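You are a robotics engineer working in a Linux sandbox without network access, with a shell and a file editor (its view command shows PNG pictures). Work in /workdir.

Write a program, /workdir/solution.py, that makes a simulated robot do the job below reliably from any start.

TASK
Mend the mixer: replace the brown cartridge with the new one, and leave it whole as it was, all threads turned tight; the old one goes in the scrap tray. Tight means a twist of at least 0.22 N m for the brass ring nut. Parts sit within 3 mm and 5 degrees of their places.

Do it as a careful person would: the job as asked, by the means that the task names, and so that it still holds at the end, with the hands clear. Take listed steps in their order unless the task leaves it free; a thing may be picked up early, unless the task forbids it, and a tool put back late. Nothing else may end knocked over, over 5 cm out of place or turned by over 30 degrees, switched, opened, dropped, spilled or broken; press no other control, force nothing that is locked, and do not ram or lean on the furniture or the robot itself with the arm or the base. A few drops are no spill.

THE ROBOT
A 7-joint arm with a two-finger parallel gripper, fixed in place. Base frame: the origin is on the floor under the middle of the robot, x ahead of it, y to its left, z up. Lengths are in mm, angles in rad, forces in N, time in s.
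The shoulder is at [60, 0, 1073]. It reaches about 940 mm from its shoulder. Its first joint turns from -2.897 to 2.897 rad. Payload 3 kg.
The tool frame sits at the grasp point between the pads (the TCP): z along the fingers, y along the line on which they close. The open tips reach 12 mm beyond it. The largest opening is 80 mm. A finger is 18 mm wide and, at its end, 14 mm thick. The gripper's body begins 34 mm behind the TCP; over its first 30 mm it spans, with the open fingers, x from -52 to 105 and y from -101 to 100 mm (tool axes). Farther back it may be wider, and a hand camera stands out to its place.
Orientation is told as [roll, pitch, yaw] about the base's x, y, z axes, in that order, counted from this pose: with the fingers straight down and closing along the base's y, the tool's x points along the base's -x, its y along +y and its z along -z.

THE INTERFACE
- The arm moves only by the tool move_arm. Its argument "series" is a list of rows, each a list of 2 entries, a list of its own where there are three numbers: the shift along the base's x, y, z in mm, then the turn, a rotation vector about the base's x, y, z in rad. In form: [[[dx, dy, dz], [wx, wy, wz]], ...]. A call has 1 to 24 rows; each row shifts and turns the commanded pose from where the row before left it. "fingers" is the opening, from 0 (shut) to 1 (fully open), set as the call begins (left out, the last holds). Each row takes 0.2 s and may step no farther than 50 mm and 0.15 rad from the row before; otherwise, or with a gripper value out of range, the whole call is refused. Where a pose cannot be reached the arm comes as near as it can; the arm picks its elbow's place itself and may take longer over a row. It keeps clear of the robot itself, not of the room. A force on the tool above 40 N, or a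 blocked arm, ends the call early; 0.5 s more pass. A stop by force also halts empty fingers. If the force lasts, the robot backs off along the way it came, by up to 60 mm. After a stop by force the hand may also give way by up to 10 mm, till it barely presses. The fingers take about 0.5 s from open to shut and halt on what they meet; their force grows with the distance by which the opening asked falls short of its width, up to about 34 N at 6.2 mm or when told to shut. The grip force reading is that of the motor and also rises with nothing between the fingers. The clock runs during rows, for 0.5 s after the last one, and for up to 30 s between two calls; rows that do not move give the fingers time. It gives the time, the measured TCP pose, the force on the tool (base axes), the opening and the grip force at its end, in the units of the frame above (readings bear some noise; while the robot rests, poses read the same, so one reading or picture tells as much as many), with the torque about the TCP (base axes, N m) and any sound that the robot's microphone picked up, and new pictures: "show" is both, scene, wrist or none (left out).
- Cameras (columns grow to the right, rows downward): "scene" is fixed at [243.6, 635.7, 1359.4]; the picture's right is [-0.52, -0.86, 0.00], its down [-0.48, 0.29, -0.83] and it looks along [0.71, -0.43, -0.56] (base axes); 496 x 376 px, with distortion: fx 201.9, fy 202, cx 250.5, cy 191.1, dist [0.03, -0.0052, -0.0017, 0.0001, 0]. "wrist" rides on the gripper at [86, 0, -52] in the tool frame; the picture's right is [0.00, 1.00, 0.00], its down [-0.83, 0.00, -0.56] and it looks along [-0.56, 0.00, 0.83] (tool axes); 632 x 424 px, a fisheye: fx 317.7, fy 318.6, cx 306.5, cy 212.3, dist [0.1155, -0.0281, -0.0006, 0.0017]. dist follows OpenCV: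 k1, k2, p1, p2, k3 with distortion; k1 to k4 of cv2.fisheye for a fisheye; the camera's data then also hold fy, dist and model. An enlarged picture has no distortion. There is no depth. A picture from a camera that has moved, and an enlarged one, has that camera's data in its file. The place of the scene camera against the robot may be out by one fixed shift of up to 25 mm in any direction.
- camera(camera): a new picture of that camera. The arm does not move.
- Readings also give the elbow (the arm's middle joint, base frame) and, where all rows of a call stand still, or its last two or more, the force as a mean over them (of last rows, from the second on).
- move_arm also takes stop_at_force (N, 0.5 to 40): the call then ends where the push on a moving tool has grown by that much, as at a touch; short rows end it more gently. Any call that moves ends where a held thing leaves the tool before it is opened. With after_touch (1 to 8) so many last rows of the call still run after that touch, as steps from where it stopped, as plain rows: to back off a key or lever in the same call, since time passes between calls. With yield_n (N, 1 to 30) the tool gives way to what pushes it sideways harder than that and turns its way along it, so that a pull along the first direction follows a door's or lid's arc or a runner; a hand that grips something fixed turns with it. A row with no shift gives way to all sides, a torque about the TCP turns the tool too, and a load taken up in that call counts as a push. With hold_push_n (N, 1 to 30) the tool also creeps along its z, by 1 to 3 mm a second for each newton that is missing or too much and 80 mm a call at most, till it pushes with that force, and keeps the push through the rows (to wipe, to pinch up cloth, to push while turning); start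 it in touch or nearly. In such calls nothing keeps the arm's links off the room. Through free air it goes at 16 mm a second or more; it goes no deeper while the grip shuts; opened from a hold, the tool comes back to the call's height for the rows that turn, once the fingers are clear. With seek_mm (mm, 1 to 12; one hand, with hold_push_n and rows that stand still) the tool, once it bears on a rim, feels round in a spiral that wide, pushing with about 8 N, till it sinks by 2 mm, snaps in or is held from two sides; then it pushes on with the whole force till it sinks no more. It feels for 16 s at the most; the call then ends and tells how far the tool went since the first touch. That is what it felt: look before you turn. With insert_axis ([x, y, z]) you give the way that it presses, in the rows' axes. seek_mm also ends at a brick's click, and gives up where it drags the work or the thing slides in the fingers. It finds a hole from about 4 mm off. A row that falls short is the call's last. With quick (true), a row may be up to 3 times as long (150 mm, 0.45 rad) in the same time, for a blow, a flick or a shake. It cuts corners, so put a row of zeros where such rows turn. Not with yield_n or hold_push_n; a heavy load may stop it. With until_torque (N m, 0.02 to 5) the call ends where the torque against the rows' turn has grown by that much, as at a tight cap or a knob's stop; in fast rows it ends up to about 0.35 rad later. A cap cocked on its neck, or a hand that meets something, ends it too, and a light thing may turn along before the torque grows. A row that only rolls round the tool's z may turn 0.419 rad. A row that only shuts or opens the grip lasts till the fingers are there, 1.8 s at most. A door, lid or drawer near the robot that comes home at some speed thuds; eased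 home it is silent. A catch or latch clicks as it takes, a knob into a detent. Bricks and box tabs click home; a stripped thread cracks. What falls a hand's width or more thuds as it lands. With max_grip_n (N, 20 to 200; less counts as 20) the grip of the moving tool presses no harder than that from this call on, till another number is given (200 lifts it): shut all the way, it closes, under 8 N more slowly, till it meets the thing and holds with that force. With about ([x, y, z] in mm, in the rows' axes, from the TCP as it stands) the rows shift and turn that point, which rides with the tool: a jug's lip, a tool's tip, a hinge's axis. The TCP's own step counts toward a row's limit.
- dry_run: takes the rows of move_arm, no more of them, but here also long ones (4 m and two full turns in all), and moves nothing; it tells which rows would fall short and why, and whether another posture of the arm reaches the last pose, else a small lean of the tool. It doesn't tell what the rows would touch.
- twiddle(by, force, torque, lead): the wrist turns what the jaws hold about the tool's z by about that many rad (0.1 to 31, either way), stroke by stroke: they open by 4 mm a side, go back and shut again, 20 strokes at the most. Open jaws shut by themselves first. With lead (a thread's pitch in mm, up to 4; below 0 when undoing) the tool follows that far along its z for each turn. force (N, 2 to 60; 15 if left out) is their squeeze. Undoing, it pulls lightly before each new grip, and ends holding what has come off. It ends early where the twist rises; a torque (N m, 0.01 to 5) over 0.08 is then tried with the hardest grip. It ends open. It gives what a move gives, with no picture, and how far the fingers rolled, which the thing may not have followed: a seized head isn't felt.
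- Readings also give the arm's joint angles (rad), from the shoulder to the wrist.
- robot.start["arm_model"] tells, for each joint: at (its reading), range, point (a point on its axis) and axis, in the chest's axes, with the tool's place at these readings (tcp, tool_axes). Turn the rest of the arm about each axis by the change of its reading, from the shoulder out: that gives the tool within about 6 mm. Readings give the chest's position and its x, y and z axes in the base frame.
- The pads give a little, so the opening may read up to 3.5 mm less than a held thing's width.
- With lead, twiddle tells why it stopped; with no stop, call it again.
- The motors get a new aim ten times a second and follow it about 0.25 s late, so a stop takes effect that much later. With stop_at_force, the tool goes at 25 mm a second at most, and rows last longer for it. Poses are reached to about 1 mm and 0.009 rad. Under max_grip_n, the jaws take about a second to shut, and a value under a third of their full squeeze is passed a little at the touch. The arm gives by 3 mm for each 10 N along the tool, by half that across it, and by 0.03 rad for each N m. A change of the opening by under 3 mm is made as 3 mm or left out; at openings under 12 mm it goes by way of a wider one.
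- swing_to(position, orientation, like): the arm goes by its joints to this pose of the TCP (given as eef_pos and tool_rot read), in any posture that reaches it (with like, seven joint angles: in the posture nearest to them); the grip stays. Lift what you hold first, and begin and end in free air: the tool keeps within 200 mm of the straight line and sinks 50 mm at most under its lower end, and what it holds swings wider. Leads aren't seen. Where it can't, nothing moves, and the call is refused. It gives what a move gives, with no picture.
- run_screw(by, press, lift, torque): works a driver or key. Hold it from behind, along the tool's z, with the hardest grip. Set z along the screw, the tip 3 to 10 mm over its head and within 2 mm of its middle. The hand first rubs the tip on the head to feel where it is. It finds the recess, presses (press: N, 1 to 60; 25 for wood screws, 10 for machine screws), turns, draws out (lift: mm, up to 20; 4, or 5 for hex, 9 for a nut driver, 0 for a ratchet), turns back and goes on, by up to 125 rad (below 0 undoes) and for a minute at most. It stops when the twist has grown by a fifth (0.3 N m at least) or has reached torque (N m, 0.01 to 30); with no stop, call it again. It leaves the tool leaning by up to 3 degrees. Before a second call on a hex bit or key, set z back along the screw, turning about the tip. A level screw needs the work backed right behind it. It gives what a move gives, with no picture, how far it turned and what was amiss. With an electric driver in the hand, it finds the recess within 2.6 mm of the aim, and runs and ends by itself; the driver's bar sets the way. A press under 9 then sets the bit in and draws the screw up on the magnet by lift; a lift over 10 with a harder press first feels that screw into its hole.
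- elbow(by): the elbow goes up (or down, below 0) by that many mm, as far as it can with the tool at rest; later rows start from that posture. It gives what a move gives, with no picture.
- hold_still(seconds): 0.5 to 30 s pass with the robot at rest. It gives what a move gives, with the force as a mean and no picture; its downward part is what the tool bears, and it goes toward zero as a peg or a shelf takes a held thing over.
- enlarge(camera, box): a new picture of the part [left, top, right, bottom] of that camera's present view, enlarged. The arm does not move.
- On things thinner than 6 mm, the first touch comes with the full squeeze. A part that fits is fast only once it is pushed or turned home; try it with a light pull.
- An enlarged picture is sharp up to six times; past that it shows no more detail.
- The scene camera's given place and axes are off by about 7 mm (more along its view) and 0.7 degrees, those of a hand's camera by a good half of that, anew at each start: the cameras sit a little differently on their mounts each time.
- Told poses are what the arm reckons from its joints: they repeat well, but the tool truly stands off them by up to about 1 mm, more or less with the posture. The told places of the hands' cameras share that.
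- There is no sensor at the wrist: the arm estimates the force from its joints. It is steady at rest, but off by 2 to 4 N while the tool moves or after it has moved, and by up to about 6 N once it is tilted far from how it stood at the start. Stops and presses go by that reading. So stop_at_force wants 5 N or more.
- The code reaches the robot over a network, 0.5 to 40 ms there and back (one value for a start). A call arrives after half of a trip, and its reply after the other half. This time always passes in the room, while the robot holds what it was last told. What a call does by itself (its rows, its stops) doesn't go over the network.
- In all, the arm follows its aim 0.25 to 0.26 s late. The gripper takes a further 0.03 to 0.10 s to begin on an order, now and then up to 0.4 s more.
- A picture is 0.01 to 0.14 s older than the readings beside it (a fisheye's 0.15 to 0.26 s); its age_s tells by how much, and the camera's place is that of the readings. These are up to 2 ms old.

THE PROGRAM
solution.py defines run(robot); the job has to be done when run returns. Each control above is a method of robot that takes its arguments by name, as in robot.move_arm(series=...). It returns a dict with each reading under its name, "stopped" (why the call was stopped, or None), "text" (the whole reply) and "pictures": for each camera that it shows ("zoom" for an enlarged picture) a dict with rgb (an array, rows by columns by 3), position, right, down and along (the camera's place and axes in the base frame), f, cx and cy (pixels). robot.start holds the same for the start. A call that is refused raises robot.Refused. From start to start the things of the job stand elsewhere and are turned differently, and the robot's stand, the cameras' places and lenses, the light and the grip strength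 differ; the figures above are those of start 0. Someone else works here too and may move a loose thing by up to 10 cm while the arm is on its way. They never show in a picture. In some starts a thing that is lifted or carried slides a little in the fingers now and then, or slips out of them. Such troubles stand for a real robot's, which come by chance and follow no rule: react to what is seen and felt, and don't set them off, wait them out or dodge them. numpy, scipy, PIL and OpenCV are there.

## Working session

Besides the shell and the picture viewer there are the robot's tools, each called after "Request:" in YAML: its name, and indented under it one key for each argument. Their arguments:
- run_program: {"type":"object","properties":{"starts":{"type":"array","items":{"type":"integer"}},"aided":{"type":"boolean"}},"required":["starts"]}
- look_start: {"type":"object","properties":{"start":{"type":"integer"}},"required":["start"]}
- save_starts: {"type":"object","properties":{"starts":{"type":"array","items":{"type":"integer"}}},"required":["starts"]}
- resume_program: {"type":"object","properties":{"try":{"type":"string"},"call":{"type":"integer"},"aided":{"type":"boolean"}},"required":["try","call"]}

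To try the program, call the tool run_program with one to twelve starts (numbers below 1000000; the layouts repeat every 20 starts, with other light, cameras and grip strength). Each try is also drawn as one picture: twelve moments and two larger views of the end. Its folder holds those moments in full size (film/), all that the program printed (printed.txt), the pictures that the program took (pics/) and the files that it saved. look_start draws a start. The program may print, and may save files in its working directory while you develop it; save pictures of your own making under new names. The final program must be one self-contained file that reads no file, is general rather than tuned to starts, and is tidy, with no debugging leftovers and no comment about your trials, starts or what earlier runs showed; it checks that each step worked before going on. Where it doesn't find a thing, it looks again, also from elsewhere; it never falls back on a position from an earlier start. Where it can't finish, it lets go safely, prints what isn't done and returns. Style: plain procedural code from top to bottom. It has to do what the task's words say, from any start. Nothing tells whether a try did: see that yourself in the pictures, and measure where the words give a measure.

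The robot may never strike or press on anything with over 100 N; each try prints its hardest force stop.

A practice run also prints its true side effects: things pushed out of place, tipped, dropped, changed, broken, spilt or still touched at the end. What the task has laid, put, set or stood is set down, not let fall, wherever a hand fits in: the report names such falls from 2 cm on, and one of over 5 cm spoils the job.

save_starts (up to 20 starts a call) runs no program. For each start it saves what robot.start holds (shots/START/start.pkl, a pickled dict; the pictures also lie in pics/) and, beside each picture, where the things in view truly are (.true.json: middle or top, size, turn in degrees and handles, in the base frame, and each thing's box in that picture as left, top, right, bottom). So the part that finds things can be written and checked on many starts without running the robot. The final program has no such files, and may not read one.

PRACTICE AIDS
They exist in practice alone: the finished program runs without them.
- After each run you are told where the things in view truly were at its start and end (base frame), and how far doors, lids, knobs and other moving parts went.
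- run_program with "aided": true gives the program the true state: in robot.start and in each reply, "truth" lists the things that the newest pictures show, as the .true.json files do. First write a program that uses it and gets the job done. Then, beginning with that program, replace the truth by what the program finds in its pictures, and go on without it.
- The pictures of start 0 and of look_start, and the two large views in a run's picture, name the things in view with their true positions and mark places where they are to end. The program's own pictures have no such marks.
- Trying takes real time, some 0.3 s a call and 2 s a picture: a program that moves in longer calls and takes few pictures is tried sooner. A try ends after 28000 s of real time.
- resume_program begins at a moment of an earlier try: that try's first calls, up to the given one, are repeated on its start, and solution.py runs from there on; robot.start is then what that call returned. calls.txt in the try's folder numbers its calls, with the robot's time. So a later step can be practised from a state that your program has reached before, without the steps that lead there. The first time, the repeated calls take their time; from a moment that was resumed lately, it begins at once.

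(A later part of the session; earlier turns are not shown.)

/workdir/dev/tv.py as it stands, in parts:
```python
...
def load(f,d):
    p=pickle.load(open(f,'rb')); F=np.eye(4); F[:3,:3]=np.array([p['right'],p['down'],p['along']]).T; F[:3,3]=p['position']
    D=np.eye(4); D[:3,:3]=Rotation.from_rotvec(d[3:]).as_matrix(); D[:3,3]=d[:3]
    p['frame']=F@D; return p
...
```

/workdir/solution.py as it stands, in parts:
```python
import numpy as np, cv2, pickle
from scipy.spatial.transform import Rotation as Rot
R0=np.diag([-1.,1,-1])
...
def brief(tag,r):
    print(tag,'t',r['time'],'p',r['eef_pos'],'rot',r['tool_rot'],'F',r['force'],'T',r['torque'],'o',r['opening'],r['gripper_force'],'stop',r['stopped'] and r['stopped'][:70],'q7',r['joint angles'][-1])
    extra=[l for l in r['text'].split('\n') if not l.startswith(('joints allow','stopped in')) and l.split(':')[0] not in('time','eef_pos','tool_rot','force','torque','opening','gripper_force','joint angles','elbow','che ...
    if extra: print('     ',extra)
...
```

View /workdir/pics/m.png

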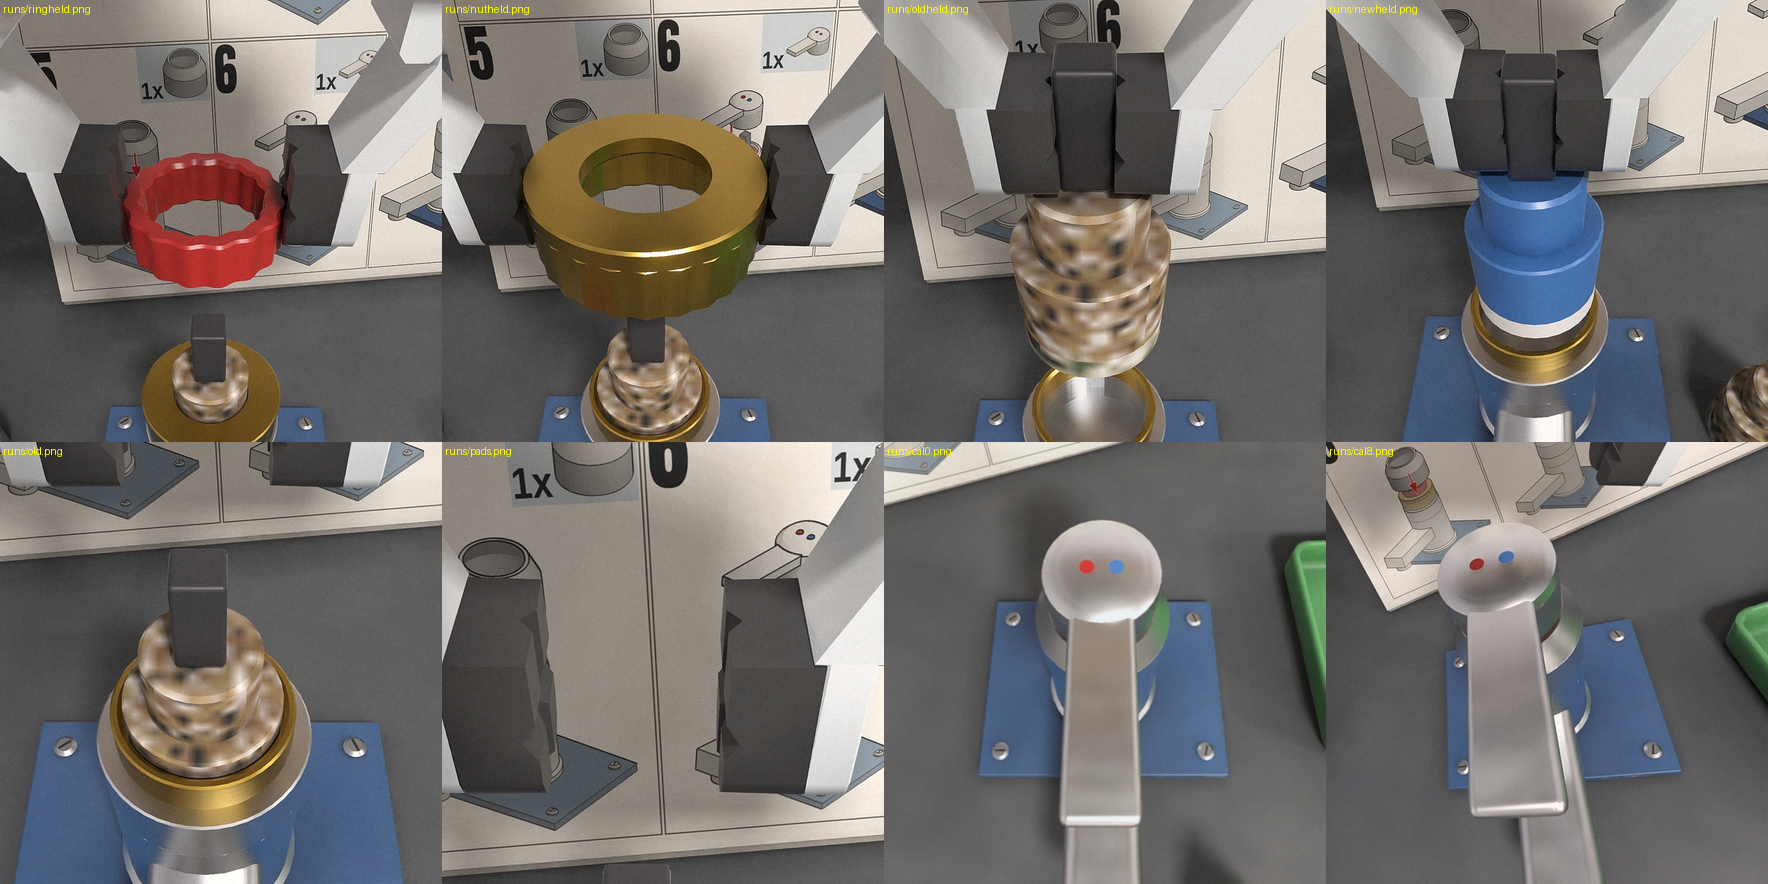

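```bash
cd /workdir && grep -v "mean force" runs/015_start10/printed.txt | cut -c1-200 | tail -12; cut -c1-150 runs/016_start10/printed.txt | head -44; cut -c1-200 runs/013_start10/printed.txt | tail -22;  cut -c1-200 runs/014_start10/printed.txt | head -8; python - <<'E'
import pickle
for s in (0,7,12):
    p=pickle.load(open(f'shots/{s}/start.pkl','rb')); print(p['arm_model'] if s==0 else '', p['chest position'], p['eef_pos'], p['tool_rot'], p['pictures']['scene']['position'])
E
```

```text
grip t 383.6 p [626.9, -150.3, 833.0] rot [-0.002, -0.004, 1.199] F [-3.7, 0.7, 0.2] T [0.17, 0.0, 0.09] o 47.3 42.0 stop None q7 -1.258
turn t 388.9 p [626.8, -149.3, 832.5] rot [-0.002, -0.002, -1.201] F [-3.3, 2.0, 0.5] T [0.11, 0.12, -0.04] o 47.3 42.3 stop None q7 0.883
       brass ring nut [627.0, -150.0, 826.0] 47.0 0 [818.0, 834.0]
grip t 397.0 p [627.1, -149.8, 833.9] rot [0.005, 0.004, 1.201] F [-0.4, -0.5, -0.1] T [-0.08, -0.65, 0.07] o 46.9 42.1 stop None q7 -1.276
turn t 403.0 p [627.1, -149.6, 833.3] rot [0.005, 0.002, -1.201] F [0.9, 0.0, -0.9] T [0.05, 0.89, 0.04] o 46.9 42.0 stop None q7 0.873
       brass ring nut [627.0, -150.0, 825.0] -91.0 0 [817.0, 833.0]
grip t 411.0 p [627.2, -149.5, 833.7] rot [0.0, -0.007, 1.199] F [1.4, 0.6, 1.2] T [0.13, -0.31, 0.05] o 46.9 41.6 stop None q7 -1.283
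turn t 417.0 p [627.2, -149.9, 833.1] rot [0.0, -0.005, -1.201] F [0.5, 0.8, -2.0] T [0.15, 0.28, -0.06] o 46.9 41.7 stop None q7 0.881
       brass ring nut [627.0, -150.0, 824.0] 132.0 0 [816.0, 832.0]
grip t 425.0 p [627.2, -149.8, 833.7] rot [-0.002, -0.004, 1.201] F [-1.1, 0.1, 0.6] T [0.04, -0.43, -0.02] o 47.3 41.9 stop None q7 -1.281
turn t 430.3 p [627.2, -149.5, 833.0] rot [-0.002, -0.005, -1.201] F [-1.0, 3.6, 0.1] T [0.08, -0.11, -0.12] o 47.3 41.5 stop None q7 0.885
       brass ring nut [627.0, -150.0, 824.0] -5.0 0 [816.0, 832.0]
grip t 437.7 p [627.0, -150.1, 833.5] rot [0.001, 0.0, 1.194] F [1.3, 0.3, 1.3] T [0.14, -0.37, 0.05] o 47.3 42.2 stop None q7 -1.272
      ['mean force: [0.76, -0.24, 1.77]']
0 1.127 [0.07, -0.43, 0.07] [-0.8, 0.1, 0.4] [] None
1 1.057 [0.34, 0.28, 0.15] [-2.5, 0.5, 2.5] [] None
2 0.988 [0.53, 0.39, 0.06] [-0.5, -1.1, 0.5] [] None
3 0.92 [0.09, -0.39, 0.06] [-0.6, -0.4, 0.6] [] None
4 0.849 [0.53, 0.42, 0.13] [-1.3, 0.2, 3.1] [] None
5 0.779 [0.19, -0.11, 0.01] [1.1, -0.9, 0.8] [] None
       brass ring nut [627.0, -150.0, 824.0] -29.0 0 [816.0, 832.0]
6 0.712 [-0.08, -0.34, 0.09] [0.2, 0.5, 1.1] [] None
7 0.646 [0.1, -0.23, 0.26] [-0.4, -0.8, 1.2] [] None
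8 0.578 [0.04, -0.1, 0.28] [0.0, -1.3, 0.6] [] None
9 0.511 [0.22, 0.11, 0.64] [0.4, -1.7, 0.7] [] None
10 0.45 [0.35, 0.13, 0.9] [0.3, -1.7, 0.9] [] None
11 0.382 [0.24, 0.06, 1.01] [-0.4, -1.0, 0.3] [] None
       brass ring nut [627.0, -150.0, 824.0] -42.0 0 [816.0, 832.0]
12 0.302 [0.25, 0.04, 0.75] [0.4, -1.9, 0.1] [] None
13 0.229 [-0.04, 0.0, 0.51] [-0.6, -0.6, 0.8] [] None
14 0.157 [0.21, 0.03, 0.51] [0.3, -1.3, 0.1] [] None
15 0.077 [0.26, 0.23, 0.32] [0.2, -0.3, 0.0] [] None
16 0.028 [0.2, 0.13, 0.89] [0.5, -2.0, 0.5] [] None
17 -0.038 [0.43, 0.12, 0.88] [0.1, -2.4, 0.3] [] None
       brass ring nut [627.0, -150.0, 824.0] -43.0 0 [816.0, 832.0]
18 -0.119 [0.2, 0.19, 0.7] [0.5, -0.9, -0.3] [] None
19 -0.189 [0.32, 0.13, 0.49] [0.0, -1.7, -0.1] [] None
20 -0.264 [-0.25, 0.26, 0.14] [-0.7, 1.0, -0.2] [] None
21 -0.344 [-0.16, 0.33, -0.06] [1.3, -0.2, -0.3] [] None
22 -0.389 [-0.01, 0.34, 0.75] [0.2, -0.4, -0.1] [] None
23 -0.459 [0.03, 0.24, 0.94] [0.7, -0.4, -0.6] [] None
       brass ring nut [627.0, -150.0, 824.0] -44.0 0 [816.0, 832.0]
24 -0.539 [0.03, 0.22, 0.65] [1.0, -0.4, -0.4] [] None
25 -0.611 [0.14, 0.15, 0.49] [1.2, -0.1, 0.1] [] None
26 -0.693 [0.24, 0.04, 0.33] [0.3, -0.1, -0.1] [] None
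27 -0.758 [0.13, -0.01, 0.57] [0.2, 1.3, -0.6] [] None
28 -0.81 [0.03, -0.15, 0.95] [-0.6, 0.8, 0.2] [] None
29 -0.888 [-0.03, 0.05, 0.83] [-0.1, 1.5, 0.2] [] None
       brass ring nut [627.0, -150.0, 824.0] -44.0 0 [816.0, 832.0]
       cartridge [472.0, 125.0, 774.0] -96.0 0 [740.0, 808.0]
       brown cartridge [616.0, -246.0, 774.0] -91.0 0 [740.0, 808.0]
a t 293.5 p [472.1, 125.4, 800.6] rot [0.0, 0.0, -0.106] F [-0.9, -0.9, 0.2] T [0.27, -0.01, 0.09] o 40.1 0.1 stop None q7 0.607
grip t 294.8 p [472.1, 125.4, 800.5] rot [0.002, 0.0, -0.106] F [-0.9, -0.8, 0.2] T [0.27, -0.02, 0.09] o 9.9 42.2 stop None q7 0.607
      ['mean force: [-0.98, -0.97, 0.32]']
lift t 295.9 p [471.1, 125.3, 909.0] rot [0.0, 0.002, -0.106] F [0.1, -1.0, -1.7] T [0.3, -0.01, -0.09] o 9.9 42.3 stop None q7 0.365
carry t 298.8 p [628.1, -150.5, 911.4] rot [-0.004, -0.002, 0.003] F [0.1, -0.4, -1.0] T [0.12, 0.09, -0.07] o 9.9 42.1 stop None q7 -0.197
a t 300.2 p [627.5, -150.3, 891.7] rot [-0.004, -0.002, 0.003] F [-0.7, 0.0, -1.5] T [0.1, 0.1, 0.02] o 9.9 42.1 stop None q7 -0.19
       cartridge [627.0, -151.0, 865.0] -90.0 0 [831.0, 899.0]
       brown cartridge [616.0, -246.0, 774.0] -91.0 0 [740.0, 808.0]
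down t 301.4 p [627.6, -150.5, 885.2] rot [-0.004, -0.002, 0.003] F [-0.7, -0.2, -1.5] T [0.1, 0.01, 0.01] o 9.9 41.8 stop None q7 -0.188
down t 302.5 p [627.8, -150.0, 879.3] rot [0.005, -0.005, -0.005] F [2.9, 0.2, -0.7] T [0.11, -0.1, 0.07] o 9.9 42.3 stop None q7 -0.19
down t 303.6 p [627.8, -150.0, 873.5] rot [0.005, -0.007, -0.005] F [2.7, 0.6, -0.4] T [0.14, -0.14, 0.08] o 9.9 41.7 stop None q7 -0.188
down t 304.7 p [627.9, -150.3, 870.5] rot [0.005, -0.005, -0.005] F [0.8, 1.2, 5.9] T [0.1, -0.03, 0.07] o 9.9 41.8 stop None q7 -0.187
down t 305.8 p [628.2, -150.5, 866.4] rot [0.005, -0.005, -0.005] F [-1.5, 2.5, 10.6] T [0.14, 0.0, 0.09] o 9.9 42.2 stop None q7 -0.185
down t 306.9 p [628.3, -150.5, 860.3] rot [0.004, -0.007, -0.005] F [-0.8, 1.6, 10.1] T [0.07, -0.03, 0.06] o 9.9 42.0 stop None q7 -0.18
press t 307.8 p [628.6, -150.4, 858.6] rot [0.003, -0.005, -0.007] F [-0.1, 0.8, 10.8] T [0.04, 0.1, 0.0] o 9.9 42.0 stop None q7 -0.18
press t 308.7 p [628.7, -150.4, 858.5] rot [0.003, -0.003, -0.007] F [-0.9, 1.2, 14.3] T [0.01, 0.19, 0.0] o 9.9 41.7 stop None q7 -0.178
press t 309.6 p [628.8, -150.4, 858.5] rot [0.003, -0.003, -0.007] F [-1.1, 4.3, 19.0] T [0.01, 0.29, -0.05] o 9.9 41.7 stop None q7 -0.178
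press t 310.5 p [628.8, -150.3, 858.4] rot [0.001, -0.003, -0.007] F [-1.8, 3.2, 22.8] T [0.07, 0.32, -0.05] o 9.9 42.3 stop None q7 -0.176
       cartridge [628.0, -151.0, 832.0] -90.0 0 [798.0, 866.0]
       brown cartridge [616.0, -246.0, 774.0] -91.0 0 [740.0, 808.0]
relax t 311.4 p [628.6, -150.4, 858.4] rot [0.004, -0.005, -0.005] F [2.0, 2.9, 10.0] T [-0.04, 0.12, -0.02] o 9.9 42.4 stop None q7 -0.18
open t 314.0 p [628.6, -150.4, 858.4] rot [0.004, -0.005, -0.005] F [-0.5, 0.6, 0.8] T [0.02, 0.07, 0.02] o 79.9 0.0 stop None q7 -0.18
      ['mean force: [-0.26, 0.71, 0.91]']
       cartridge [628.0, -151.0, 832.0] -90.0 0 [798.0, 866.0]
       red limit ring [510.0, -50.0, 745.0] -90.0 0 [740.0, 750.0]
       brass ring nut [631.0, 59.0, 748.0] -36.0 0 [740.0, 756.0]
       chrome dome [521.0, -261.0, 756.0] -90.0 0 [740.0, 771.0]
       chrome lever [613.0, -21.0, 756.0] -90.0 0 [740.0, 771.0]
{'at': [-0.17383, -0.46129, -0.03526, 2.4569, -0.01728, 1.14755, -0.19513], 'range': [[-2.86234, 2.86234], [-1.72788, 1.72788], [-2.86234, 2.86234], [0.10472, 3.03687], [-2.86234, 2.86234], [-0.57596, 3.12414], [-3.64774, 2.07694]], 'point': [[60.0, 0.0, 0.0], [60.0, 0.0, 0.0], [-78.5, 24.3, 283.0], [-6.3, 8.7, 319.7], [369.7, -68.3, 236.5], [369.7, -68.3, 236.5], [455.8, -85.6, 129.3]], 'axis': [[0.0, 0.0, 1.0], [0.1729, 0.9849, 0.0], [-0.4384, 0.0769, 0.8955], [0.2039, 0.9789, 0.0157], [0.8932, -0.1794, -0.4124], [0.1969, 0.9804, -0.0001], [-0.0018, 0.0003, -1.0]], 'slides': [False, False, False, False, False, False, False], 'tcp': [455.6, -85.6, 29.3], 'tool_axes': [[-1.0, 0.0031, 0.0018], [0.0031, 1.0, 0.0003], [-0.0018, 0.0003, -1.0]]} [-0.1, -0.0, 1072.9] [455.7, -85.3, 1102.4] [0.0, 0.001, -0.004] [ 243.6  635.7 1359.4]
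 [0.2, 0.0, 1073.0] [160.8, 349.0, 1126.1] [0.0, 0.0, 0.0] [ 225.   620.6 1363.2]
 [-0.0, 0.1, 1073.1] [266.0, -452.6, 1079.2] [0.002, 0.0, -0.002] [ 396.9 -632.8 1349.6]
```

```bash
cd /workdir && cat > src/10_head.py <<'E'
"""Mend the mixer: take it apart, swap the cartridge, and put it together again.

Lengths are in mm and angles in rad. A pose is a 4 x 4 matrix. A part's frame lies in the
middle of its underside with z up and x towards the back of the mixer, so the cartridge's key
points along +x and the lever's handle along -x. The hand's frame lies at the TCP; with the
fingers down its z points up, and the camera looks along its x, the heading.
"""
from types import SimpleNamespace

import cv2
import numpy as np
from scipy import ndimage
from scipy.optimize import least_squares, minimize
from scipy.spatial.transform import Rotation

# profile: the turned outline as (radius, height); rims: its corners that show as edges;
# lobes: number and relative depth of the flutes; bars, boxes: what is not round;
# seat: the underside above the bench when fitted; slack: how far above that it comes to rest
# unpressed; grip: the TCP above the underside; width: the opening that holds it;
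# period: the turn after which it is the same again.
CARTRIDGE = dict(
    profile=[(0, 0), (17.0, 0), (17.0, 6.0), (17.5, 6.0), (17.5, 30.3), (16.9, 31), (12.2, 31), (12.2, 45.3),
             (11.4, 46), (0, 46)],
    rims=[1, 3, 4, 5, 7, 8], boxes=[((-5, -5, 46), (5, 5, 68)), ((17.0, -2.5, 2), (20.5, 2.5, 20))],
    seat=58, slack=16, grip=60, width=9.9, period=2 * np.pi)
PARTS = {
    "lever": dict(
        profile=[(0, 0), (20.2, 0), (20.5, 20.0), (20.4, 24.0), (12.0, 26.3), (0, 27.0)], rims=[1, 3],
        bars=[((-24, 10, 23.2), (-73, 10, 29.0)), ((-24, -10, 23.2), (-73, -10, 29.0)),
              ((-76.5, -8, 30.0), (-76.5, 8, 30.0))],
        colour="chrome", seat=108, slack=4, grip=20, width=40.5, period=2 * np.pi),
    "dome": dict(
        profile=[(24.2, 0), (26.2, 0), (26.2, 19.0), (19.9, 31.0), (17.4, 31.0), (24.2, 18.0)], rims=[0, 1, 2, 3, 4],
        colour="chrome", seat=74, slack=4, grip=19, width=51.3, period=0.01),
    "ring": dict(
        profile=[(12.8, 0), (16.8, 0), (16.8, 9.5), (16.3, 10), (13.45, 10), (12.7, 9.3)], rims=[0, 1, 2, 3, 4, 5],
        lobes=(16, 0.025), colour="red", seat=92, slack=2, grip=14, width=32.7, period=np.pi / 8),
    "nut": dict(
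        profile=[(20.8, 0), (23.6, 0), (23.9, 15.3), (23.3, 16), (12.6, 16), (12.6, 13), (20.8, 13)], rims=[1, 2, 3, 4, 5],
        colour="brass", seat=76, slack=7, grip=17.5, width=47.3, period=0.01),
    "old cartridge": dict(CARTRIDGE, colour="brown"),
    "new cartridge": dict(CARTRIDGE, colour="blue"),
}
COVERS = ["lever", "dome", "ring", "nut"]
# The red and the blue dot on the lever and the four screws of the plate, in the mixer's frame.
LANDMARKS = np.array([(0, 5, 135.2), (0, -5, 135.2), (34, 50, 6), (34, -50, 6), (-34, 50, 6), (-34, -50, 6)])
# Plate, body and spout as boxes in the mixer's frame.
MIXER_BOXES = [((-45, -60, 0), (45, 60, 7)), ((-25, -25, 0), (25, 25, 84)), ((-108, -14, 25), (0, 14, 57))]
TRAY_HEIGHT, TRAY_FLOOR = 26, 4
THREAD_PITCH = 1.5
TIGHT = 0.5          # N m, with a margin over the 0.22 asked for
STROKE = 1.2         # the hand turns the nut from this far to one side to as far to the other
TRAVEL = 165         # height of the TCP above the bench at which hand and load clear everything
CELL = 4             # of the bench's map
TRIES = 5


E
cat > src/20_arm.py <<'E'
# ---------------------------------------------------------------- geometry

def pose(position, yaw=0.0, pitch=0.0, roll=0.0):
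    result = np.eye(4)
    result[:3, :3] = Rotation.from_euler("xyz", [roll, pitch, yaw]).as_matrix()
    result[:3, 3] = position
    return result


def raised(frame, height):
    return pose([0, 0, height]) @ frame


def yaw_of(frame):
    return np.arctan2(frame[1, 0], frame[0, 0])


def wrap(angle, period=2 * np.pi):
    return (angle + period / 2) % period - period / 2


def transform(frame, points):
    return np.asarray(points, float) @ frame[:3, :3].T + frame[:3, 3]


def relative(frame, other):
    return np.linalg.inv(frame) @ other


def span(reach, step):
    return np.arange(-reach, reach + step / 2, step)


# ---------------------------------------------------------------- moving the arm

def hand_pose(reading):
    return pose(reading["eef_pos"], *reading["tool_rot"][::-1])


def reach_to(job, frame):
    """Level distance and bearing of a pose from the shoulder."""
    x, y = frame[:2, 3] - job.shoulder[:2]
    return np.hypot(x, y), np.arctan2(y, x)


def wrist_turn(job, hand):
    """The heading against the arm's bearing, counted so that the last joint's stop lies at both ends."""
    return wrap(yaw_of(hand) - reach_to(job, hand)[1] - 0.78) + 0.78


def move(job, target, step=45.0, turn=0.13, still=0, **options):
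    """Take the hand straight to a pose, by steps and turns of that size; tell whether it got there."""
    ends = []
    for hand in (job.aim, target):
        roll, pitch, _ = Rotation.from_matrix(hand[:3, :3]).as_euler("xyz")
        ends.append(np.r_[hand[:3, 3], reach_to(job, hand)[1] + wrist_turn(job, hand), pitch, roll])
    change = ends[1] - ends[0]
    count = int(np.ceil(max(np.linalg.norm(change[:3]) / step, np.linalg.norm(change[3:]) / turn) - 1e-6))
    path = [pose(point[:3], *point[3:]) for point in np.linspace(*ends, count + 1)]
    rows = [[(b[:3, 3] - a[:3, 3]).tolist(), Rotation.from_matrix(b[:3, :3] @ a[:3, :3].T).as_rotvec().tolist()]
            for a, b in zip(path, path[1:])]
    rows += [[[0, 0, 0], [0, 0, 0]]] * max(still, 1 - count)
    for first in range(0, len(rows), 24):
        job.reading = job.robot.move_arm(series=rows[first:first + 24], **options)
        job.heard += job.reading["text"].partition("heard:")[2].split("\n")[0]
        if job.reading["stopped"]:
            job.aim = hand_pose(job.reading)
            return False
    job.aim = target
    return True


def settle(job, target, **options):
    """Move through free air, come to rest, and go on from where the hand truly stands."""
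    arrived = move(job, target, still=2, **options)
    job.aim = hand_pose(job.reading)
    return arrived and np.linalg.norm(job.aim[:3, 3] - target[:3, 3]) < 5


def open_to(job, opening):
    settle(job, job.aim, fingers=min(opening / 80, 1.0))


def holds(job, name):
    return abs(job.reading["opening"] - PARTS[name]["width"]) < 2.5 and job.reading["gripper_force"] > 10


def rise(job, **options):
    """Go straight up to the travelling height."""
    height = job.mixer[2, 3] + TRAVEL - job.aim[2, 3]
    return height < 5 or move(job, raised(job.aim, height), step=20, **options)


def travel(job, hand, height=TRAVEL, **options):
    """Go over the top of everything to stand above a pose of the hand."""
    rise(job)
    return settle(job, raised(hand, job.mixer[2, 3] + height - hand[2, 3]), step=35, **options)


E
cat > src/25_camera.py <<'E'
# ---------------------------------------------------------------- pictures

def camera_pose(picture):
    frame = np.eye(4)
    frame[:3] = np.transpose([picture["right"], picture["down"], picture["along"], picture["position"]])
    return frame


def fisheye_bend(picture, angle):
    return angle * np.polyval([*picture["dist"][::-1], 1], angle ** 2)


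def project(picture, points):
    """Pixels of base-frame points in a picture, and their depth along its view."""
    frame = picture["frame"]
    local = (np.asarray(points, float) - frame[:3, 3]) @ frame[:3, :3]
    depth = local[..., 2]
    if picture.get("model") == "fisheye":
        across = np.hypot(local[..., 0], local[..., 1]) + 1e-9
        flat = local[..., :2] * (fisheye_bend(picture, np.minimum(np.arctan2(across, depth), 1.5)) / across)[..., None]
    else:
        flat = local[..., :2] / np.maximum(depth, 1)[..., None]
    return flat * [picture["f"], picture.get("fy", picture["f"])] + [picture["cx"], picture["cy"]], depth


def ray(picture, pixel):
    """The base-frame direction in which a pixel looks."""
    flat = (pixel - [picture["cx"], picture["cy"]]) / [picture["f"], picture.get("fy", picture["f"])]
    if picture.get("model") == "fisheye":
        angles, bent = np.linspace(0, 1.5, 500), np.linalg.norm(flat) + 1e-9
        flat *= np.tan(np.interp(bent, fisheye_bend(picture, angles), angles)) / bent
    return picture["frame"][:3, :3] @ np.r_[flat, 1] / np.linalg.norm(np.r_[flat, 1])


def point_at_level(picture, pixel, level):
    eye, direction = picture["frame"][:3, 3], ray(picture, pixel)
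    return eye + direction * (level - eye[2]) / direction[2]


def look(job, point=None, radius=None):
    """A picture of the hand camera: its whole view, or enlarged to that radius about a point."""
    if point is None:
        picture = job.robot.camera(camera="wrist")["pictures"]["wrist"]
    else:
        view = dict(job.lens, frame=hand_pose(job.reading) @ job.camera_in_hand @ job.mount)
        size = np.array(view["rgb"].shape[1::-1])
        half = int(np.clip(radius * view["f"] / np.linalg.norm(point - view["frame"][:3, 3]), 20, size.min() / 2))
        middle = np.clip(project(view, point)[0], half, size - half).astype(int)
        picture = job.robot.enlarge(camera="wrist", box=np.r_[middle - half, middle + half].tolist())["pictures"]["zoom"]
    return dict(picture, frame=camera_pose(picture) @ job.mount, hand=hand_pose(job.reading))


def sample(image, pixels):
    """The image's values at an array of pixels with two leading axes; 0 outside it."""
    return cv2.remap(image, pixels.astype(np.float32), None, cv2.INTER_LINEAR)


def colour_mask(job, picture, colour):
    """1 where the picture has that colour, else 0."""
    image = cv2.GaussianBlur(picture["rgb"].astype(np.float32), (0, 0), 1.0) * job.white_balance
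    r, g, b = np.moveaxis(image / (image.sum(2, keepdims=True) + 30), 2, 0)
    return {"blue": b - r > 0.13,
            "red": r - g > 0.16,
            "green": g - np.maximum(r, b) > 0.07,
            "brass": (g - b > 0.11) & (r > g - 0.01) & (r - g < 0.16),
            "brown": (r - b > 0.04) & (r > g) & (r - g < 0.16) & (g - b < 0.16),
            "chrome": (abs(r - b) < 0.13) & (abs(r - g) < 0.08)}[colour].astype(np.uint8)


def blobs(mask, least):
    """The (column, row) pairs of each patch of a mask that has at least so many."""
    labels = ndimage.label(mask)[0]
    found = [np.argwhere(labels[rows, columns] == label)[:, ::-1] + [columns.start, rows.start]
             for label, (rows, columns) in enumerate(ndimage.find_objects(labels), 1)]
    return [patch for patch in found if len(patch) >= least]


E
cat > src/30_fit.py <<'E'
# ---------------------------------------------------------------- fitting a part's edges to a picture

def box_bars(low, high):
    """The twelve edges of a box."""
    corners = np.array([[(low, high)[index >> axis & 1][axis] for axis in range(3)] for index in range(8)], float)
    return [(corners[index], corners[index | bit]) for index in range(8) for bit in (1, 2, 4) if not index & bit]


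def straight_edges(part):
    return part.get("bars", []) + [bar for box in part.get("boxes", []) for bar in box_bars(*box)]


def middle_of(part):
    return np.array([0, 0, max(height for _, height in part["profile"]) / 2])


def is_hidden(part, points, eye):
    """Which points of a part the part itself hides from the eye (both in its frame)."""
    solid = np.zeros((600, 300), np.uint8)
    cv2.fillPoly(solid, [np.round(np.array(part["profile"]) * 10 + [0, 20]).astype(np.int32)], 1)
    solid = cv2.erode(solid, np.ones((3, 3), np.uint8))
    sight = eye - points
    sight /= np.linalg.norm(sight, axis=1)[:, None]
    path = points[:, None] + sight[:, None] * np.r_[0.3, 0.6, np.arange(1, 70)][:, None]
    count, depth = part.get("lobes", (0, 0))
    radius = np.hypot(path[..., 0], path[..., 1])
    radius /= 1 - depth * np.cos(count * np.arctan2(path[..., 1], path[..., 0]))
    inside = sample(solid, np.stack([radius * 10, path[..., 2] * 10 + 20], -1)) > 0
    for low, high in part.get("boxes", []):
        inside |= np.all((path > low) & (path < high), axis=-1)
    return inside.any(axis=1)


def visible_edges(part, eye):
    """Points on the edges that the eye sees of a part, and a point a step along from each."""
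    count, depth = part.get("lobes", (0, 0))
    curves, bars = [], straight_edges(part)
    for radius, height in np.array(part["profile"])[part["rims"]]:
        angles = np.linspace(0, 2 * np.pi, int(radius * 6), endpoint=False) + [[0], [0.01]]
        radii = radius * (1 - depth * np.cos(count * angles))
        curves.append(np.stack([radii * np.cos(angles), radii * np.sin(angles), 0 * angles + height], -1))
    for (r0, z0), (r1, z1) in zip(part["profile"], part["profile"][1:]):
        if z1 - z0 > 3 and abs(r1 - r0) < 1 and np.hypot(*eye[:2]) > r0 + 5 and not count:
            for angle in np.arctan2(eye[1], eye[0]) + np.array([-1, 1]) * np.arccos(r0 / np.hypot(*eye[:2])):
                c, s = np.cos(angle), np.sin(angle)
                bars.append(((r0 * c, r0 * s, z0 + 1), (r1 * c, r1 * s, z1 - 1)))
    for start, end in np.array(bars, float).reshape(-1, 2, 3):
        steps = np.linspace(0.08, 0.92, int(np.linalg.norm(end - start))) + [[0], [0.01]]
        curves.append(start + steps[..., None] * (end - start))
    edges = np.concatenate(curves, axis=1)
    return edges[:, ~is_hidden(part, edges[0], eye)]


def edge_lines(picture):
    """The picture's edges as thin lines; each pixel holds twice its edge's angle as a vector."""
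    image = cv2.GaussianBlur(np.sqrt(picture["rgb"].astype(np.float32)), (0, 0), 1.2)
    dx, dy = cv2.Sobel(image, -1, 1, 0), cv2.Sobel(image, -1, 0, 1)
    xx, xy, yy = (dx * dx).sum(2), (dx * dy).sum(2), (dy * dy).sum(2)
    angle = 0.5 * np.arctan2(2 * xy, xx - yy)
    strength = np.sqrt(np.hypot(xx - yy, 2 * xy))
    strength /= np.median(strength) + 0.05
    scaled = np.minimum(strength, 300) * 100
    thin = cv2.Canny((scaled * np.cos(angle)).astype(np.int16), (scaled * np.sin(angle)).astype(np.int16),
                     200, 350, L2gradient=True) > 0
    weight = thin * strength / (strength + 3)
    return np.stack([weight * np.cos(2 * angle), weight * np.sin(2 * angle)], -1).astype(np.float32)


def blurred_lines(picture, lines, place, blur):
    """The lines widened by so many mm at the distance of a place."""
    sigma = max(blur * picture["f"] / project(picture, place[:3, 3])[1], 1.0)
    return cv2.GaussianBlur(lines, (0, 0), sigma) * sigma * 2.5


def edge_match(picture, field, edges, poses):
    """For each pose, how well the edges fall on like-directed lines of the picture (0 to 1)."""
    pixels = project(picture, edges[:, None] @ poses[:, :3, :3].transpose(0, 2, 1) + poses[:, None, :3, 3])[0]
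    du, dv = np.moveaxis(pixels[1] - pixels[0], -1, 0)
    found = sample(field, pixels[0])
    agreement = (found[..., 0] * (dv * dv - du * du) - found[..., 1] * 2 * du * dv) / (du * du + dv * dv + 1e-12)
    return np.clip(agreement, -0.2, 1.1).mean(axis=1)


def grid(x=(0,), y=(0,), z=(0,), roll=(0,), pitch=(0,), yaw=(0,)):
    return np.stack(np.meshgrid(x, y, z, roll, pitch, yaw), -1).reshape(-1, 6).astype(float)


def fit_part(picture, part, guess, search, spread):
    """The pose near the guess at which the part's edges match the picture best, and the match.

    A change of pose is a shift along the guess's x, y, z and a turn about them. `search` lists
    the changes to begin from; `spread` tells how freely each of the six may vary, 0 for not.
    """
    spread = np.array(spread, float)
    free = spread > 0
    unit = np.array([1, 1, 1, 0.04, 0.04, 0.04])
    lines = edge_lines(picture)

    def poses_for(changes):
        moves = np.tile(np.eye(4), (len(changes), 1, 1))
        moves[:, :3, :3] = Rotation.from_euler("XYZ", changes[:, 3:]).as_matrix()
        moves[:, :3, 3] = changes[:, :3]
        return guess @ pose(middle_of(part)) @ moves @ pose(-middle_of(part))

    def edges_for(change):
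        return visible_edges(part, relative(poses_for(change[None])[0], picture["frame"])[:3, 3])

    def climb(change, field, blur):
        edges = edges_for(change)

        def loss(x):
            changes = np.tile(change, (1 + 2 * len(x), 1))
            changes[:, free] += (x + np.vstack([0 * x, np.eye(len(x)), -np.eye(len(x))]) / 5) * unit[free] * blur
            value = (0.02 * ((changes[:, free] / spread[free]) ** 2).sum(1)
                     - 10 * edge_match(picture, field, edges, poses_for(changes)))
            return value[0], (value[1:1 + len(x)] - value[1 + len(x):]) * 2.5

        best = minimize(loss, np.zeros(free.sum()), jac=True, method="BFGS", options=dict(maxiter=25, gtol=0.01))
        moved = change.copy()
        moved[free] += best.x * unit[free] * blur
        return best.fun, moved

    field, matches = blurred_lines(picture, lines, guess, 0.8), np.zeros(len(search))
    for yaw in np.unique(search[:, 5]):
        edges, indices = edges_for(np.r_[0, 0, 0, 0, 0, yaw])[:, ::3], np.flatnonzero(search[:, 5] == yaw)
        for batch in np.array_split(indices, len(indices) // 1000 + 1):
            matches[batch] = edge_match(picture, field, edges, poses_for(search[batch]))
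    starts = []
    for change in search[np.argsort(-matches)[:400]]:
        if len(starts) < 8 and all(np.linalg.norm((change - other) / unit) > 2.2 for other in starts):
            starts.append(change)
    for blur, keep in ((0.5, 5), (0.25, 3), (0.13, 1)):
        field = blurred_lines(picture, lines, guess, blur)
        climbed = sorted((climb(change, field, blur) for change in starts), key=lambda result: result[0])
        starts = [change for _, change in climbed[:keep]]
    best = poses_for(np.array(starts))
    return best[0], edge_match(picture, blurred_lines(picture, lines, guess, 0.25), edges_for(starts[0]), best)[0]


def colour_share(job, picture, part, place):
    """How much of the part's outer surface, put at that place, shows the part's colour."""
    outline = np.array([corner for corner in part["profile"] if corner[0] > 0])
    rings = (outline[1:] + outline[:-1]) / 2
    angles = np.linspace(0, 2 * np.pi, 40, endpoint=False)
    points = np.array([(radius * np.cos(a), radius * np.sin(a), height) for radius, height in rings for a in angles])
    seen = points[~is_hidden(part, points, relative(place, picture["frame"])[:3, 3])]
    return sample(colour_mask(job, picture, part["colour"]), project(picture, transform(place, seen))[0][None]).mean()


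E
cat > src/40_survey.py <<'E'
# ---------------------------------------------------------------- finding the mixer

def blue_patches(job, picture):
    """The direction and the angular size of each blue patch in a picture."""
    mask = cv2.morphologyEx(colour_mask(job, picture, "blue"), cv2.MORPH_CLOSE, np.ones((13, 13), np.uint8))
    for patch in blobs(mask, 60):
        directions = np.array([ray(picture, pixel) for pixel in cv2.convexHull(patch.astype(np.float32))[:, 0]])
        size = np.linalg.norm(directions[:, None] - directions, axis=2).max()
        yield ray(picture, patch.mean(0)), size


def plate_candidates(job, first, second):
    """Places where both pictures show something blue and as large as the mixer's plate."""
    eyes = np.array([first["frame"][:3, 3], second["frame"][:3, 3]])
    for one, one_size in blue_patches(job, first):
        for other, other_size in blue_patches(job, second):
            distances = np.linalg.lstsq(np.transpose([one, -other]), eyes[1] - eyes[0], rcond=None)[0]
            points = eyes + distances[:, None] * [one, other]
            sizes, point = distances * [one_size, other_size], points.mean(0)
            if (one @ other < 0.98 and np.linalg.norm(points[0] - points[1]) < 30 and 80 < min(sizes) and max(sizes) < 180
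                    and 300 < reach_to(job, pose(point))[0] < 850 and 150 < job.shoulder[2] - point[2] < 600):
                yield point


def mixer_from_dots(job, picture, plate):
    """A rough pose of the mixer, from a red and a blue dot at the lever's height above the plate."""
    level = plate[2] + LANDMARKS[0, 2] - LANDMARKS[2, 2]
    reds, blues = ([point_at_level(picture, patch.mean(0), level) for patch in blobs(colour_mask(job, picture, colour), 15)]
                   for colour in ("red", "blue"))
    pairs = [(np.linalg.norm((red + blue)[:2] / 2 - plate[:2]), (red + blue) / 2, red - blue)
             for red in reds for blue in blues if 7.5 < np.linalg.norm(red - blue) < 13]
    if not pairs or min(pair[0] for pair in pairs) > 60:
        return None
    _, hub, across = min(pairs, key=lambda pair: pair[0])
    return pose(hub - [0, 0, LANDMARKS[0, 2]], np.arctan2(-across[0], across[1]))


def landmark_sightings(job, picture, mixer, tolerance):
    """The dots and screws that the picture shows about where they are expected: (picture, point, pixel)."""
    blue = colour_mask(job, picture, "blue")
    screws = blobs(ndimage.binary_fill_holes(blue) > blue, 15)
    patches = [blobs(colour_mask(job, picture, "red"), 15), blobs(blue, 15)] + [screws] * 4
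    sightings = []
    for point, pixel, depth, found in zip(LANDMARKS, *project(picture, transform(mixer, LANDMARKS)), patches):
        scale = depth / picture["f"]
        middles = [patch.mean(0) for patch in found if 3.5 < np.ptp(patch, axis=0).max() * scale < 11
                   and len(patch) > 0.6 * np.prod(np.ptp(patch, axis=0) + 1)]
        sightings += [(picture, point, middle) for middle in middles if np.linalg.norm(middle - pixel) * scale < tolerance]
    return sightings


def adjust(sightings, mixer):
    """The mixer's pose and the camera's seat on its mount that explain the sightings, and the miss in mm."""
    def misses(x):
        place, mount, result = mixer @ pose(x[:3], x[3]), pose(x[4:7], *x[7:]), []
        for picture, point, pixel in sightings:
            expected, depth = project(dict(picture, frame=camera_pose(picture) @ mount), transform(place, point))
            result.append((expected - pixel) * depth / picture["f"])
        return np.r_[np.ravel(result), 0.2 * x[4:] / [5, 5, 5, 0.01, 0.01, 0.01]]

    x = least_squares(misses, np.zeros(10), x_scale="jac").x
    x = least_squares(misses, x, x_scale="jac", loss="cauchy", f_scale=0.4).x
    return mixer @ pose(x[:3], x[3]), pose(x[4:7], *x[7:]), np.median(abs(misses(x)[:-6]))


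def measure_mixer(job, plate):
    """Look at a possible plate; if the mixer is there, measure it and the camera from several sides."""
    settle(job, pose(plate, reach_to(job, pose(plate))[1]) @ pose([-70, 0, 300]), fingers=1.0)
    picture = look(job, plate + [0, 0, 70], 115)
    mixer = mixer_from_dots(job, picture, plate)
    sightings = [] if mixer is None else landmark_sightings(job, picture, mixer, 25)
    if len(sightings) < 4:
        return False
    mixer, mount, miss = adjust(sightings, mixer)
    for view in (pose([0, 0, 215]), pose([0, 0, 185], -1.3), pose([0, 0, 185], roll=0.35), pose([0, 0, 185], pitch=0.35),
                 pose([-40, 0, 185], pitch=-0.3), pose([0, 0, 185], roll=-0.35), pose([0, 0, 185], 1.3)):
        if miss > 1:
            return False
        settle(job, mixer @ view)
        picture = look(job, transform(mixer, [0, 0, 75]), 85)
        sightings += landmark_sightings(job, dict(picture, frame=camera_pose(picture) @ mount), mixer, 9)
        mixer, mount, miss = adjust(sightings, mixer)
    if miss > 0.5 or len(sightings) < 20:
        return False
    job.mixer, job.mount = mixer, mount
    return True


def find_mixer(job):
    """Look round until the mixer is found, and note where its parts belong."""
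    pictures = [job.lens]
    for bearing in (0.55, 0.0, -0.55, 1.1, -1.1, 1.65, -1.65, 0.3, -0.3):
        settle(job, pose(job.shoulder, bearing) @ pose([370, 0, 0]), fingers=1.0)
        pictures.append(look(job))
        plates = [plate for earlier in pictures[:-1] for plate in plate_candidates(job, earlier, pictures[-1])]
        if any(measure_mixer(job, plate) for plate in sorted(plates, key=lambda plate: plate[2])[:3]):
            job.homes = {name: raised(job.mixer, part["seat"]) for name, part in PARTS.items()}
            job.places = {name: job.homes[name] for name in COVERS + ["old cartridge"]}
            return
    raise RuntimeError("the mixer was not found")


# ---------------------------------------------------------------- the bench and what stands on it

def map_points(job, height):
    """The base-frame points of the map's cells, at a height above the bench."""
    x, y = np.meshgrid(span(400, CELL), span(640, CELL))
    return transform(job.mixer, np.stack([x, y, 0 * x + height], -1))


def from_above(job, picture, image, height):
    """An image of that picture laid on the map as if all in it were at one height; 0 where the hand hides it."""
    points = map_points(job, height)
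    pixels, depth = project(picture, points)
    eye, local = relative(picture["hand"], picture["frame"])[:3, 3], transform(np.linalg.inv(picture["hand"]), points)
    sight = local - eye
    _, y, z = np.moveaxis(eye + sight * ((-10 - eye[0]) / np.maximum(sight[..., 0], 1e-3))[..., None], -1, 0)
    hidden = (depth < 1) | (z > 25) | (z > -28) & (abs(y) < 110) & (abs(y) > job.reading["opening"] / 2 - 8)
    return sample(image, np.where(hidden[..., None], -9, pixels))


def lookout(job, point, height, side=0):
    """Look at a point on the bench from in front of it and a height above, or from farther to one side."""
    back = 0.45 * height - 30
    hand = pose(point, yaw_of(job.mixer)) @ pose([-back, side, 0])
    distance, bearing = reach_to(job, hand)
    hand[:2, 3] -= max(distance - 690, 0) * np.array([np.cos(bearing), np.sin(bearing)])
    travel(job, hand, height)
    return look(job)


def map_bench(job):
    """Find the bare bench, the tray and what else stands about, from three sides of the mixer."""
    pictures = [lookout(job, transform(job.mixer, [-60, 0, 0]), 300, side) for side in (220, 0, -220)]
    views = np.array([from_above(job, picture, cv2.blur(picture["rgb"].astype(np.float32), (3, 3)), 0)
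                      for picture in pictures])
    x, y, _ = np.moveaxis(transform(np.linalg.inv(job.mixer), map_points(job, 0)), -1, 0)
    beside_plate = (abs(x) < 60) & (abs(y) > 70) & (abs(y) < 130)
    bare = np.zeros(x.shape, bool)
    for view in views:
        grey = np.median(view[beside_plate & view.any(2)], axis=0)
        shade = view / grey
        brightness = shade.mean(2)
        bare |= (brightness > 0.3) & (brightness < 1.7) & (np.ptp(shade, axis=2) < 0.17 * brightness + 0.02)
    job.white_balance = (grey.mean() / grey).astype(np.float32)
    bench = max(blobs(ndimage.binary_opening(bare, iterations=2), 1), key=len)
    job.bare, job.table = np.zeros(x.shape, np.uint8), np.zeros(x.shape, np.uint8)
    job.bare[bench[:, 1], bench[:, 0]] = 1
    cv2.fillConvexPoly(job.table, cv2.convexHull(bench.astype(np.int32)), 1)
    trays = [tray for tray in (tray_in(job, picture) for picture in pictures[::-1]) if tray]
    job.tray = trays[0] if trays else find_tray(job)
    guesses = [guess for picture in pictures for guess in part_candidates(job, picture, "new cartridge")]
    job.places["new cartridge"] = guesses[0] if guesses else None
    locate(job, "new cartridge")
    strange = ndimage.binary_opening(job.table > job.bare, iterations=3)
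    points = map_points(job, 0)[strange > ndimage.binary_erosion(strange)]
    points = points[distances(points[:, :2], obstacles(job)[:, :2]) > 35]
    job.strangers = np.vstack([points + [0, 0, height] for height in (10, 60, 110)])


def tray_in(job, picture):
    """The tray's pose and half its length and width, if the picture shows the whole of it."""
    green = colour_mask(job, picture, "green")
    footprint = from_above(job, picture, green, 0) & from_above(job, picture, green, TRAY_HEIGHT) & job.table
    for patch in blobs(ndimage.binary_closing(footprint, iterations=2), 300):
        middle, size, degrees = cv2.minAreaRect(map_points(job, 0)[patch[:, 1], patch[:, 0], :2].astype(np.float32))
        if 95 < min(size) < 125 and 115 < max(size) < 145:
            return pose([*middle, job.mixer[2, 3]], np.radians(degrees)), np.array(size) / 2 + 2
    return None


def find_tray(job):
    """Look for the tray where it last stood, then all over the bench."""
    point = (job.tray[0] if job.tray else job.mixer)[:3, 3]
    for height, side in ((TRAVEL + 15, 0), (260, 0), (280, -150), (280, 150), (300, -350), (300, 350)):
        tray = tray_in(job, lookout(job, point, height, side))
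        if tray:
            return tray
    raise RuntimeError("the scrap tray was not found")


E
cat > src/50_locate.py <<'E'
# ---------------------------------------------------------------- finding the parts

def is_on_mixer(job, place):
    x, y, z = relative(job.mixer, place)[:3, 3]
    return np.hypot(x, y) < 15 and z > 30


def is_in_tray(job, place):
    tray, half = job.tray
    return np.all(abs(relative(tray, place)[:2, 3]) < half - 10)


def part_candidates(job, picture, name):
    """Places on the bench where the picture shows something like the part, the likeliest first."""
    part = PARTS[name]
    mask = colour_mask(job, picture, part["colour"])
    if part["colour"] == "chrome":
        grey = cv2.cvtColor(picture["rgb"], cv2.COLOR_RGB2GRAY)
        mask &= cv2.blur(grey, (3, 3)) > 1.3 * cv2.medianBlur(grey, 91)
    height = middle_of(part)[2]
    mask = from_above(job, picture, mask, height) & ndimage.binary_erosion(job.table, iterations=3)
    points = map_points(job, 0)
    others = obstacles(job, but=name, with_tray=False)
    middles = [points[patch[:, 1], patch[:, 0]].mean(0) for patch in blobs(ndimage.binary_closing(mask), 10) if len(patch) < 350]
    last = (job.mixer if job.places.get(name) is None else job.places[name])[:3, 3]
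    middles.sort(key=lambda middle: np.linalg.norm(middle - last) + 300 * (distances(middle[None, :2], others[:, :2])[0] < 18))
    return [pose(middle, yaw_of(job.mixer)) for middle in middles if reach_to(job, pose(middle))[0] < 900]


def inspect(job, name, guess, rough=False):
    """The part's pose if an enlarged picture shows it upright about the guess, else None."""
    part = PARTS[name]
    if is_on_mixer(job, guess):
        yaws = span(np.pi / 16, np.pi / 64) if name == "ring" else [0]
        guess, reach = job.homes[name], 15
        search, spread = grid(span(2, 1), span(2, 1), np.arange(-1, 24), yaw=yaws), [1, 1, 20, 0.02, 0.02, 0]
    else:
        yaws = {"ring": span(np.pi / 16, np.pi / 32), "lever": span(np.pi, 0.1) if rough else span(0.1, 0.05)}.get(name, [0])
        reach = (44 if name == "lever" else 25) if rough else 10
        step = 2 if rough and name == "lever" else 1
        floor = TRAY_FLOOR if is_in_tray(job, guess) else 0
        guess = pose([*guess[:2, 3], job.mixer[2, 3] + floor], yaw_of(guess))
        search, spread = grid(span(reach, step), span(reach, step), yaw=yaws), [50, 50, 0, 0, 0, 0]
    spread[5] = 10 if name in ("ring", "lever") else 0
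    picture = look(job, transform(guess, middle_of(part)), reach + (65 if name == "lever" else 35))
    place, match = fit_part(picture, dict(part, boxes=[]), guess, search, spread)
    return place if match > 0.22 and colour_share(job, picture, part, place) > 0.45 else None


def inspect_from_above(job, name, guess):
    travel(job, within_reach(job, pose(guess[:3, 3], yaw_of(job.mixer))), fingers=1.0)
    return inspect(job, name, guess)


def search_for(job, name):
    """Search the bench for a part, first round where it was last, then round the mixer."""
    last = job.mixer if job.places[name] is None else job.places[name]
    for point, height, side in ((last, 260, 0), (job.mixer, 280, 160), (job.mixer, 280, -160),
                                (job.mixer, 300, 380), (job.mixer, 300, -380)):
        for guess in part_candidates(job, lookout(job, point[:3, 3], height, side), name)[:4]:
            rough = inspect(job, name, guess, rough=True)
            place = None if rough is None else inspect_from_above(job, name, rough)
            if place is not None:
                return place
            if rough is not None:
                break
    return None


def locate(job, name):
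    """Look where the part was last, search for it if it is gone, and note where it is."""
    open_to(job, 80)
    place = None if job.places[name] is None else inspect_from_above(job, name, job.places[name])
    if place is None:
        place = search_for(job, name)
    if place is None and name != "new cartridge" or place is None and job.bore_is_free:
        place = inspect_from_above(job, name, job.homes[name])
    if place is None:
        raise RuntimeError(f"the {name} was not found standing upright")
    job.places[name] = place
    return place


def find_key(job, place):
    """The standing cartridge's pose with its true yaw, from how key and stem show from three sides."""
    yaws = span(np.pi, 0.02)[:-1]
    scores = np.zeros(len(yaws))
    key_and_stem = dict(CARTRIDGE, rims=[])
    for side in (-1.2, 0, 1.2):
        travel(job, within_reach(job, pose(place[:3, 3], reach_to(job, place)[1] + side) @ pose([-30, 0, 0])))
        picture = look(job, transform(place, [0, 0, 30]), 42)
        place = fit_part(picture, dict(CARTRIDGE, boxes=[]), place, grid(span(2, 1), span(2, 1)), [5, 5, 0, 0, 0, 0])[0]
        field = blurred_lines(picture, edge_lines(picture), place, 0.4)
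        for index, yaw in enumerate(yaws):
            turned = pose(place[:3, 3], yaw)
            edges = visible_edges(key_and_stem, relative(turned, picture["frame"])[:3, 3])
            scores[index] += (edge_match(picture, field, edges, turned[None])[0] - 0.15) * edges.shape[1]
    return pose(place[:3, 3], yaws[scores.argmax()])


def pose_in_hand(job, name, yaw):
    """How the held part, gripped at that yaw against the hand, sits in it now."""
    part = PARTS[name]
    nominal = pose([0, 0, -part["grip"]])
    hand = hand_pose(job.reading)
    picture = look(job, transform(hand @ nominal, middle_of(part)), 50)
    yaws = yaw + {"ring": span(np.pi / 16, np.pi / 32), "lever": span(0.1, 0.05)}.get(name, np.zeros(1))
    search = grid(x=span(8, 1), z=span(8, 1), pitch=span(0.24, 0.06), yaw=yaws)
    spread = [4, 0.7, 4, 0.01, 0.06, 10 if name in ("ring", "lever") else 0]
    place, match = fit_part(picture, dict(part, boxes=[]), hand @ nominal, search, spread)
    return relative(hand, place) if match > 0.12 else nominal @ pose([0, 0, 0], yaw)


# ---------------------------------------------------------------- keeping clear

def distances(points, others):
    """For each point, how far the nearest of the others is."""
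    return KDTree(others).query(points)[0]


def along_bars(bars):
    return np.vstack([np.linspace(start, end, int(np.linalg.norm(np.subtract(end, start)) / 8) + 2) for start, end in bars])


def surface_points(part):
    angles = np.linspace(0, 2 * np.pi, 16, endpoint=False)
    points = np.array([(radius * np.cos(a), radius * np.sin(a), height) for radius, height in part["profile"] for a in angles])
    return np.vstack([points, along_bars(straight_edges(part))]) if straight_edges(part) else points


def obstacles(job, but=None, with_tray=True):
    """Points on everything known to stand on the bench, but for one part."""
    groups = [job.strangers, transform(job.mixer, along_bars([bar for box in MIXER_BOXES for bar in box_bars(*box)]))]
    groups += [transform(place, surface_points(PARTS[name])) for name, place in job.places.items()
               if name != but and place is not None]
    if with_tray:
        tray, half = job.tray
        groups.append(transform(tray, along_bars(box_bars([*-half, 0], [*half, TRAY_HEIGHT]))))
    return np.vstack(groups)


def opening_for(name):
    return min(PARTS[name]["width"] + 22, 80)


def clearance(hand, name, points):
    """How far the hand, opened for that part, stays from the points; below 0 it strikes one."""
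    side = opening_for(name) / 2 + 16
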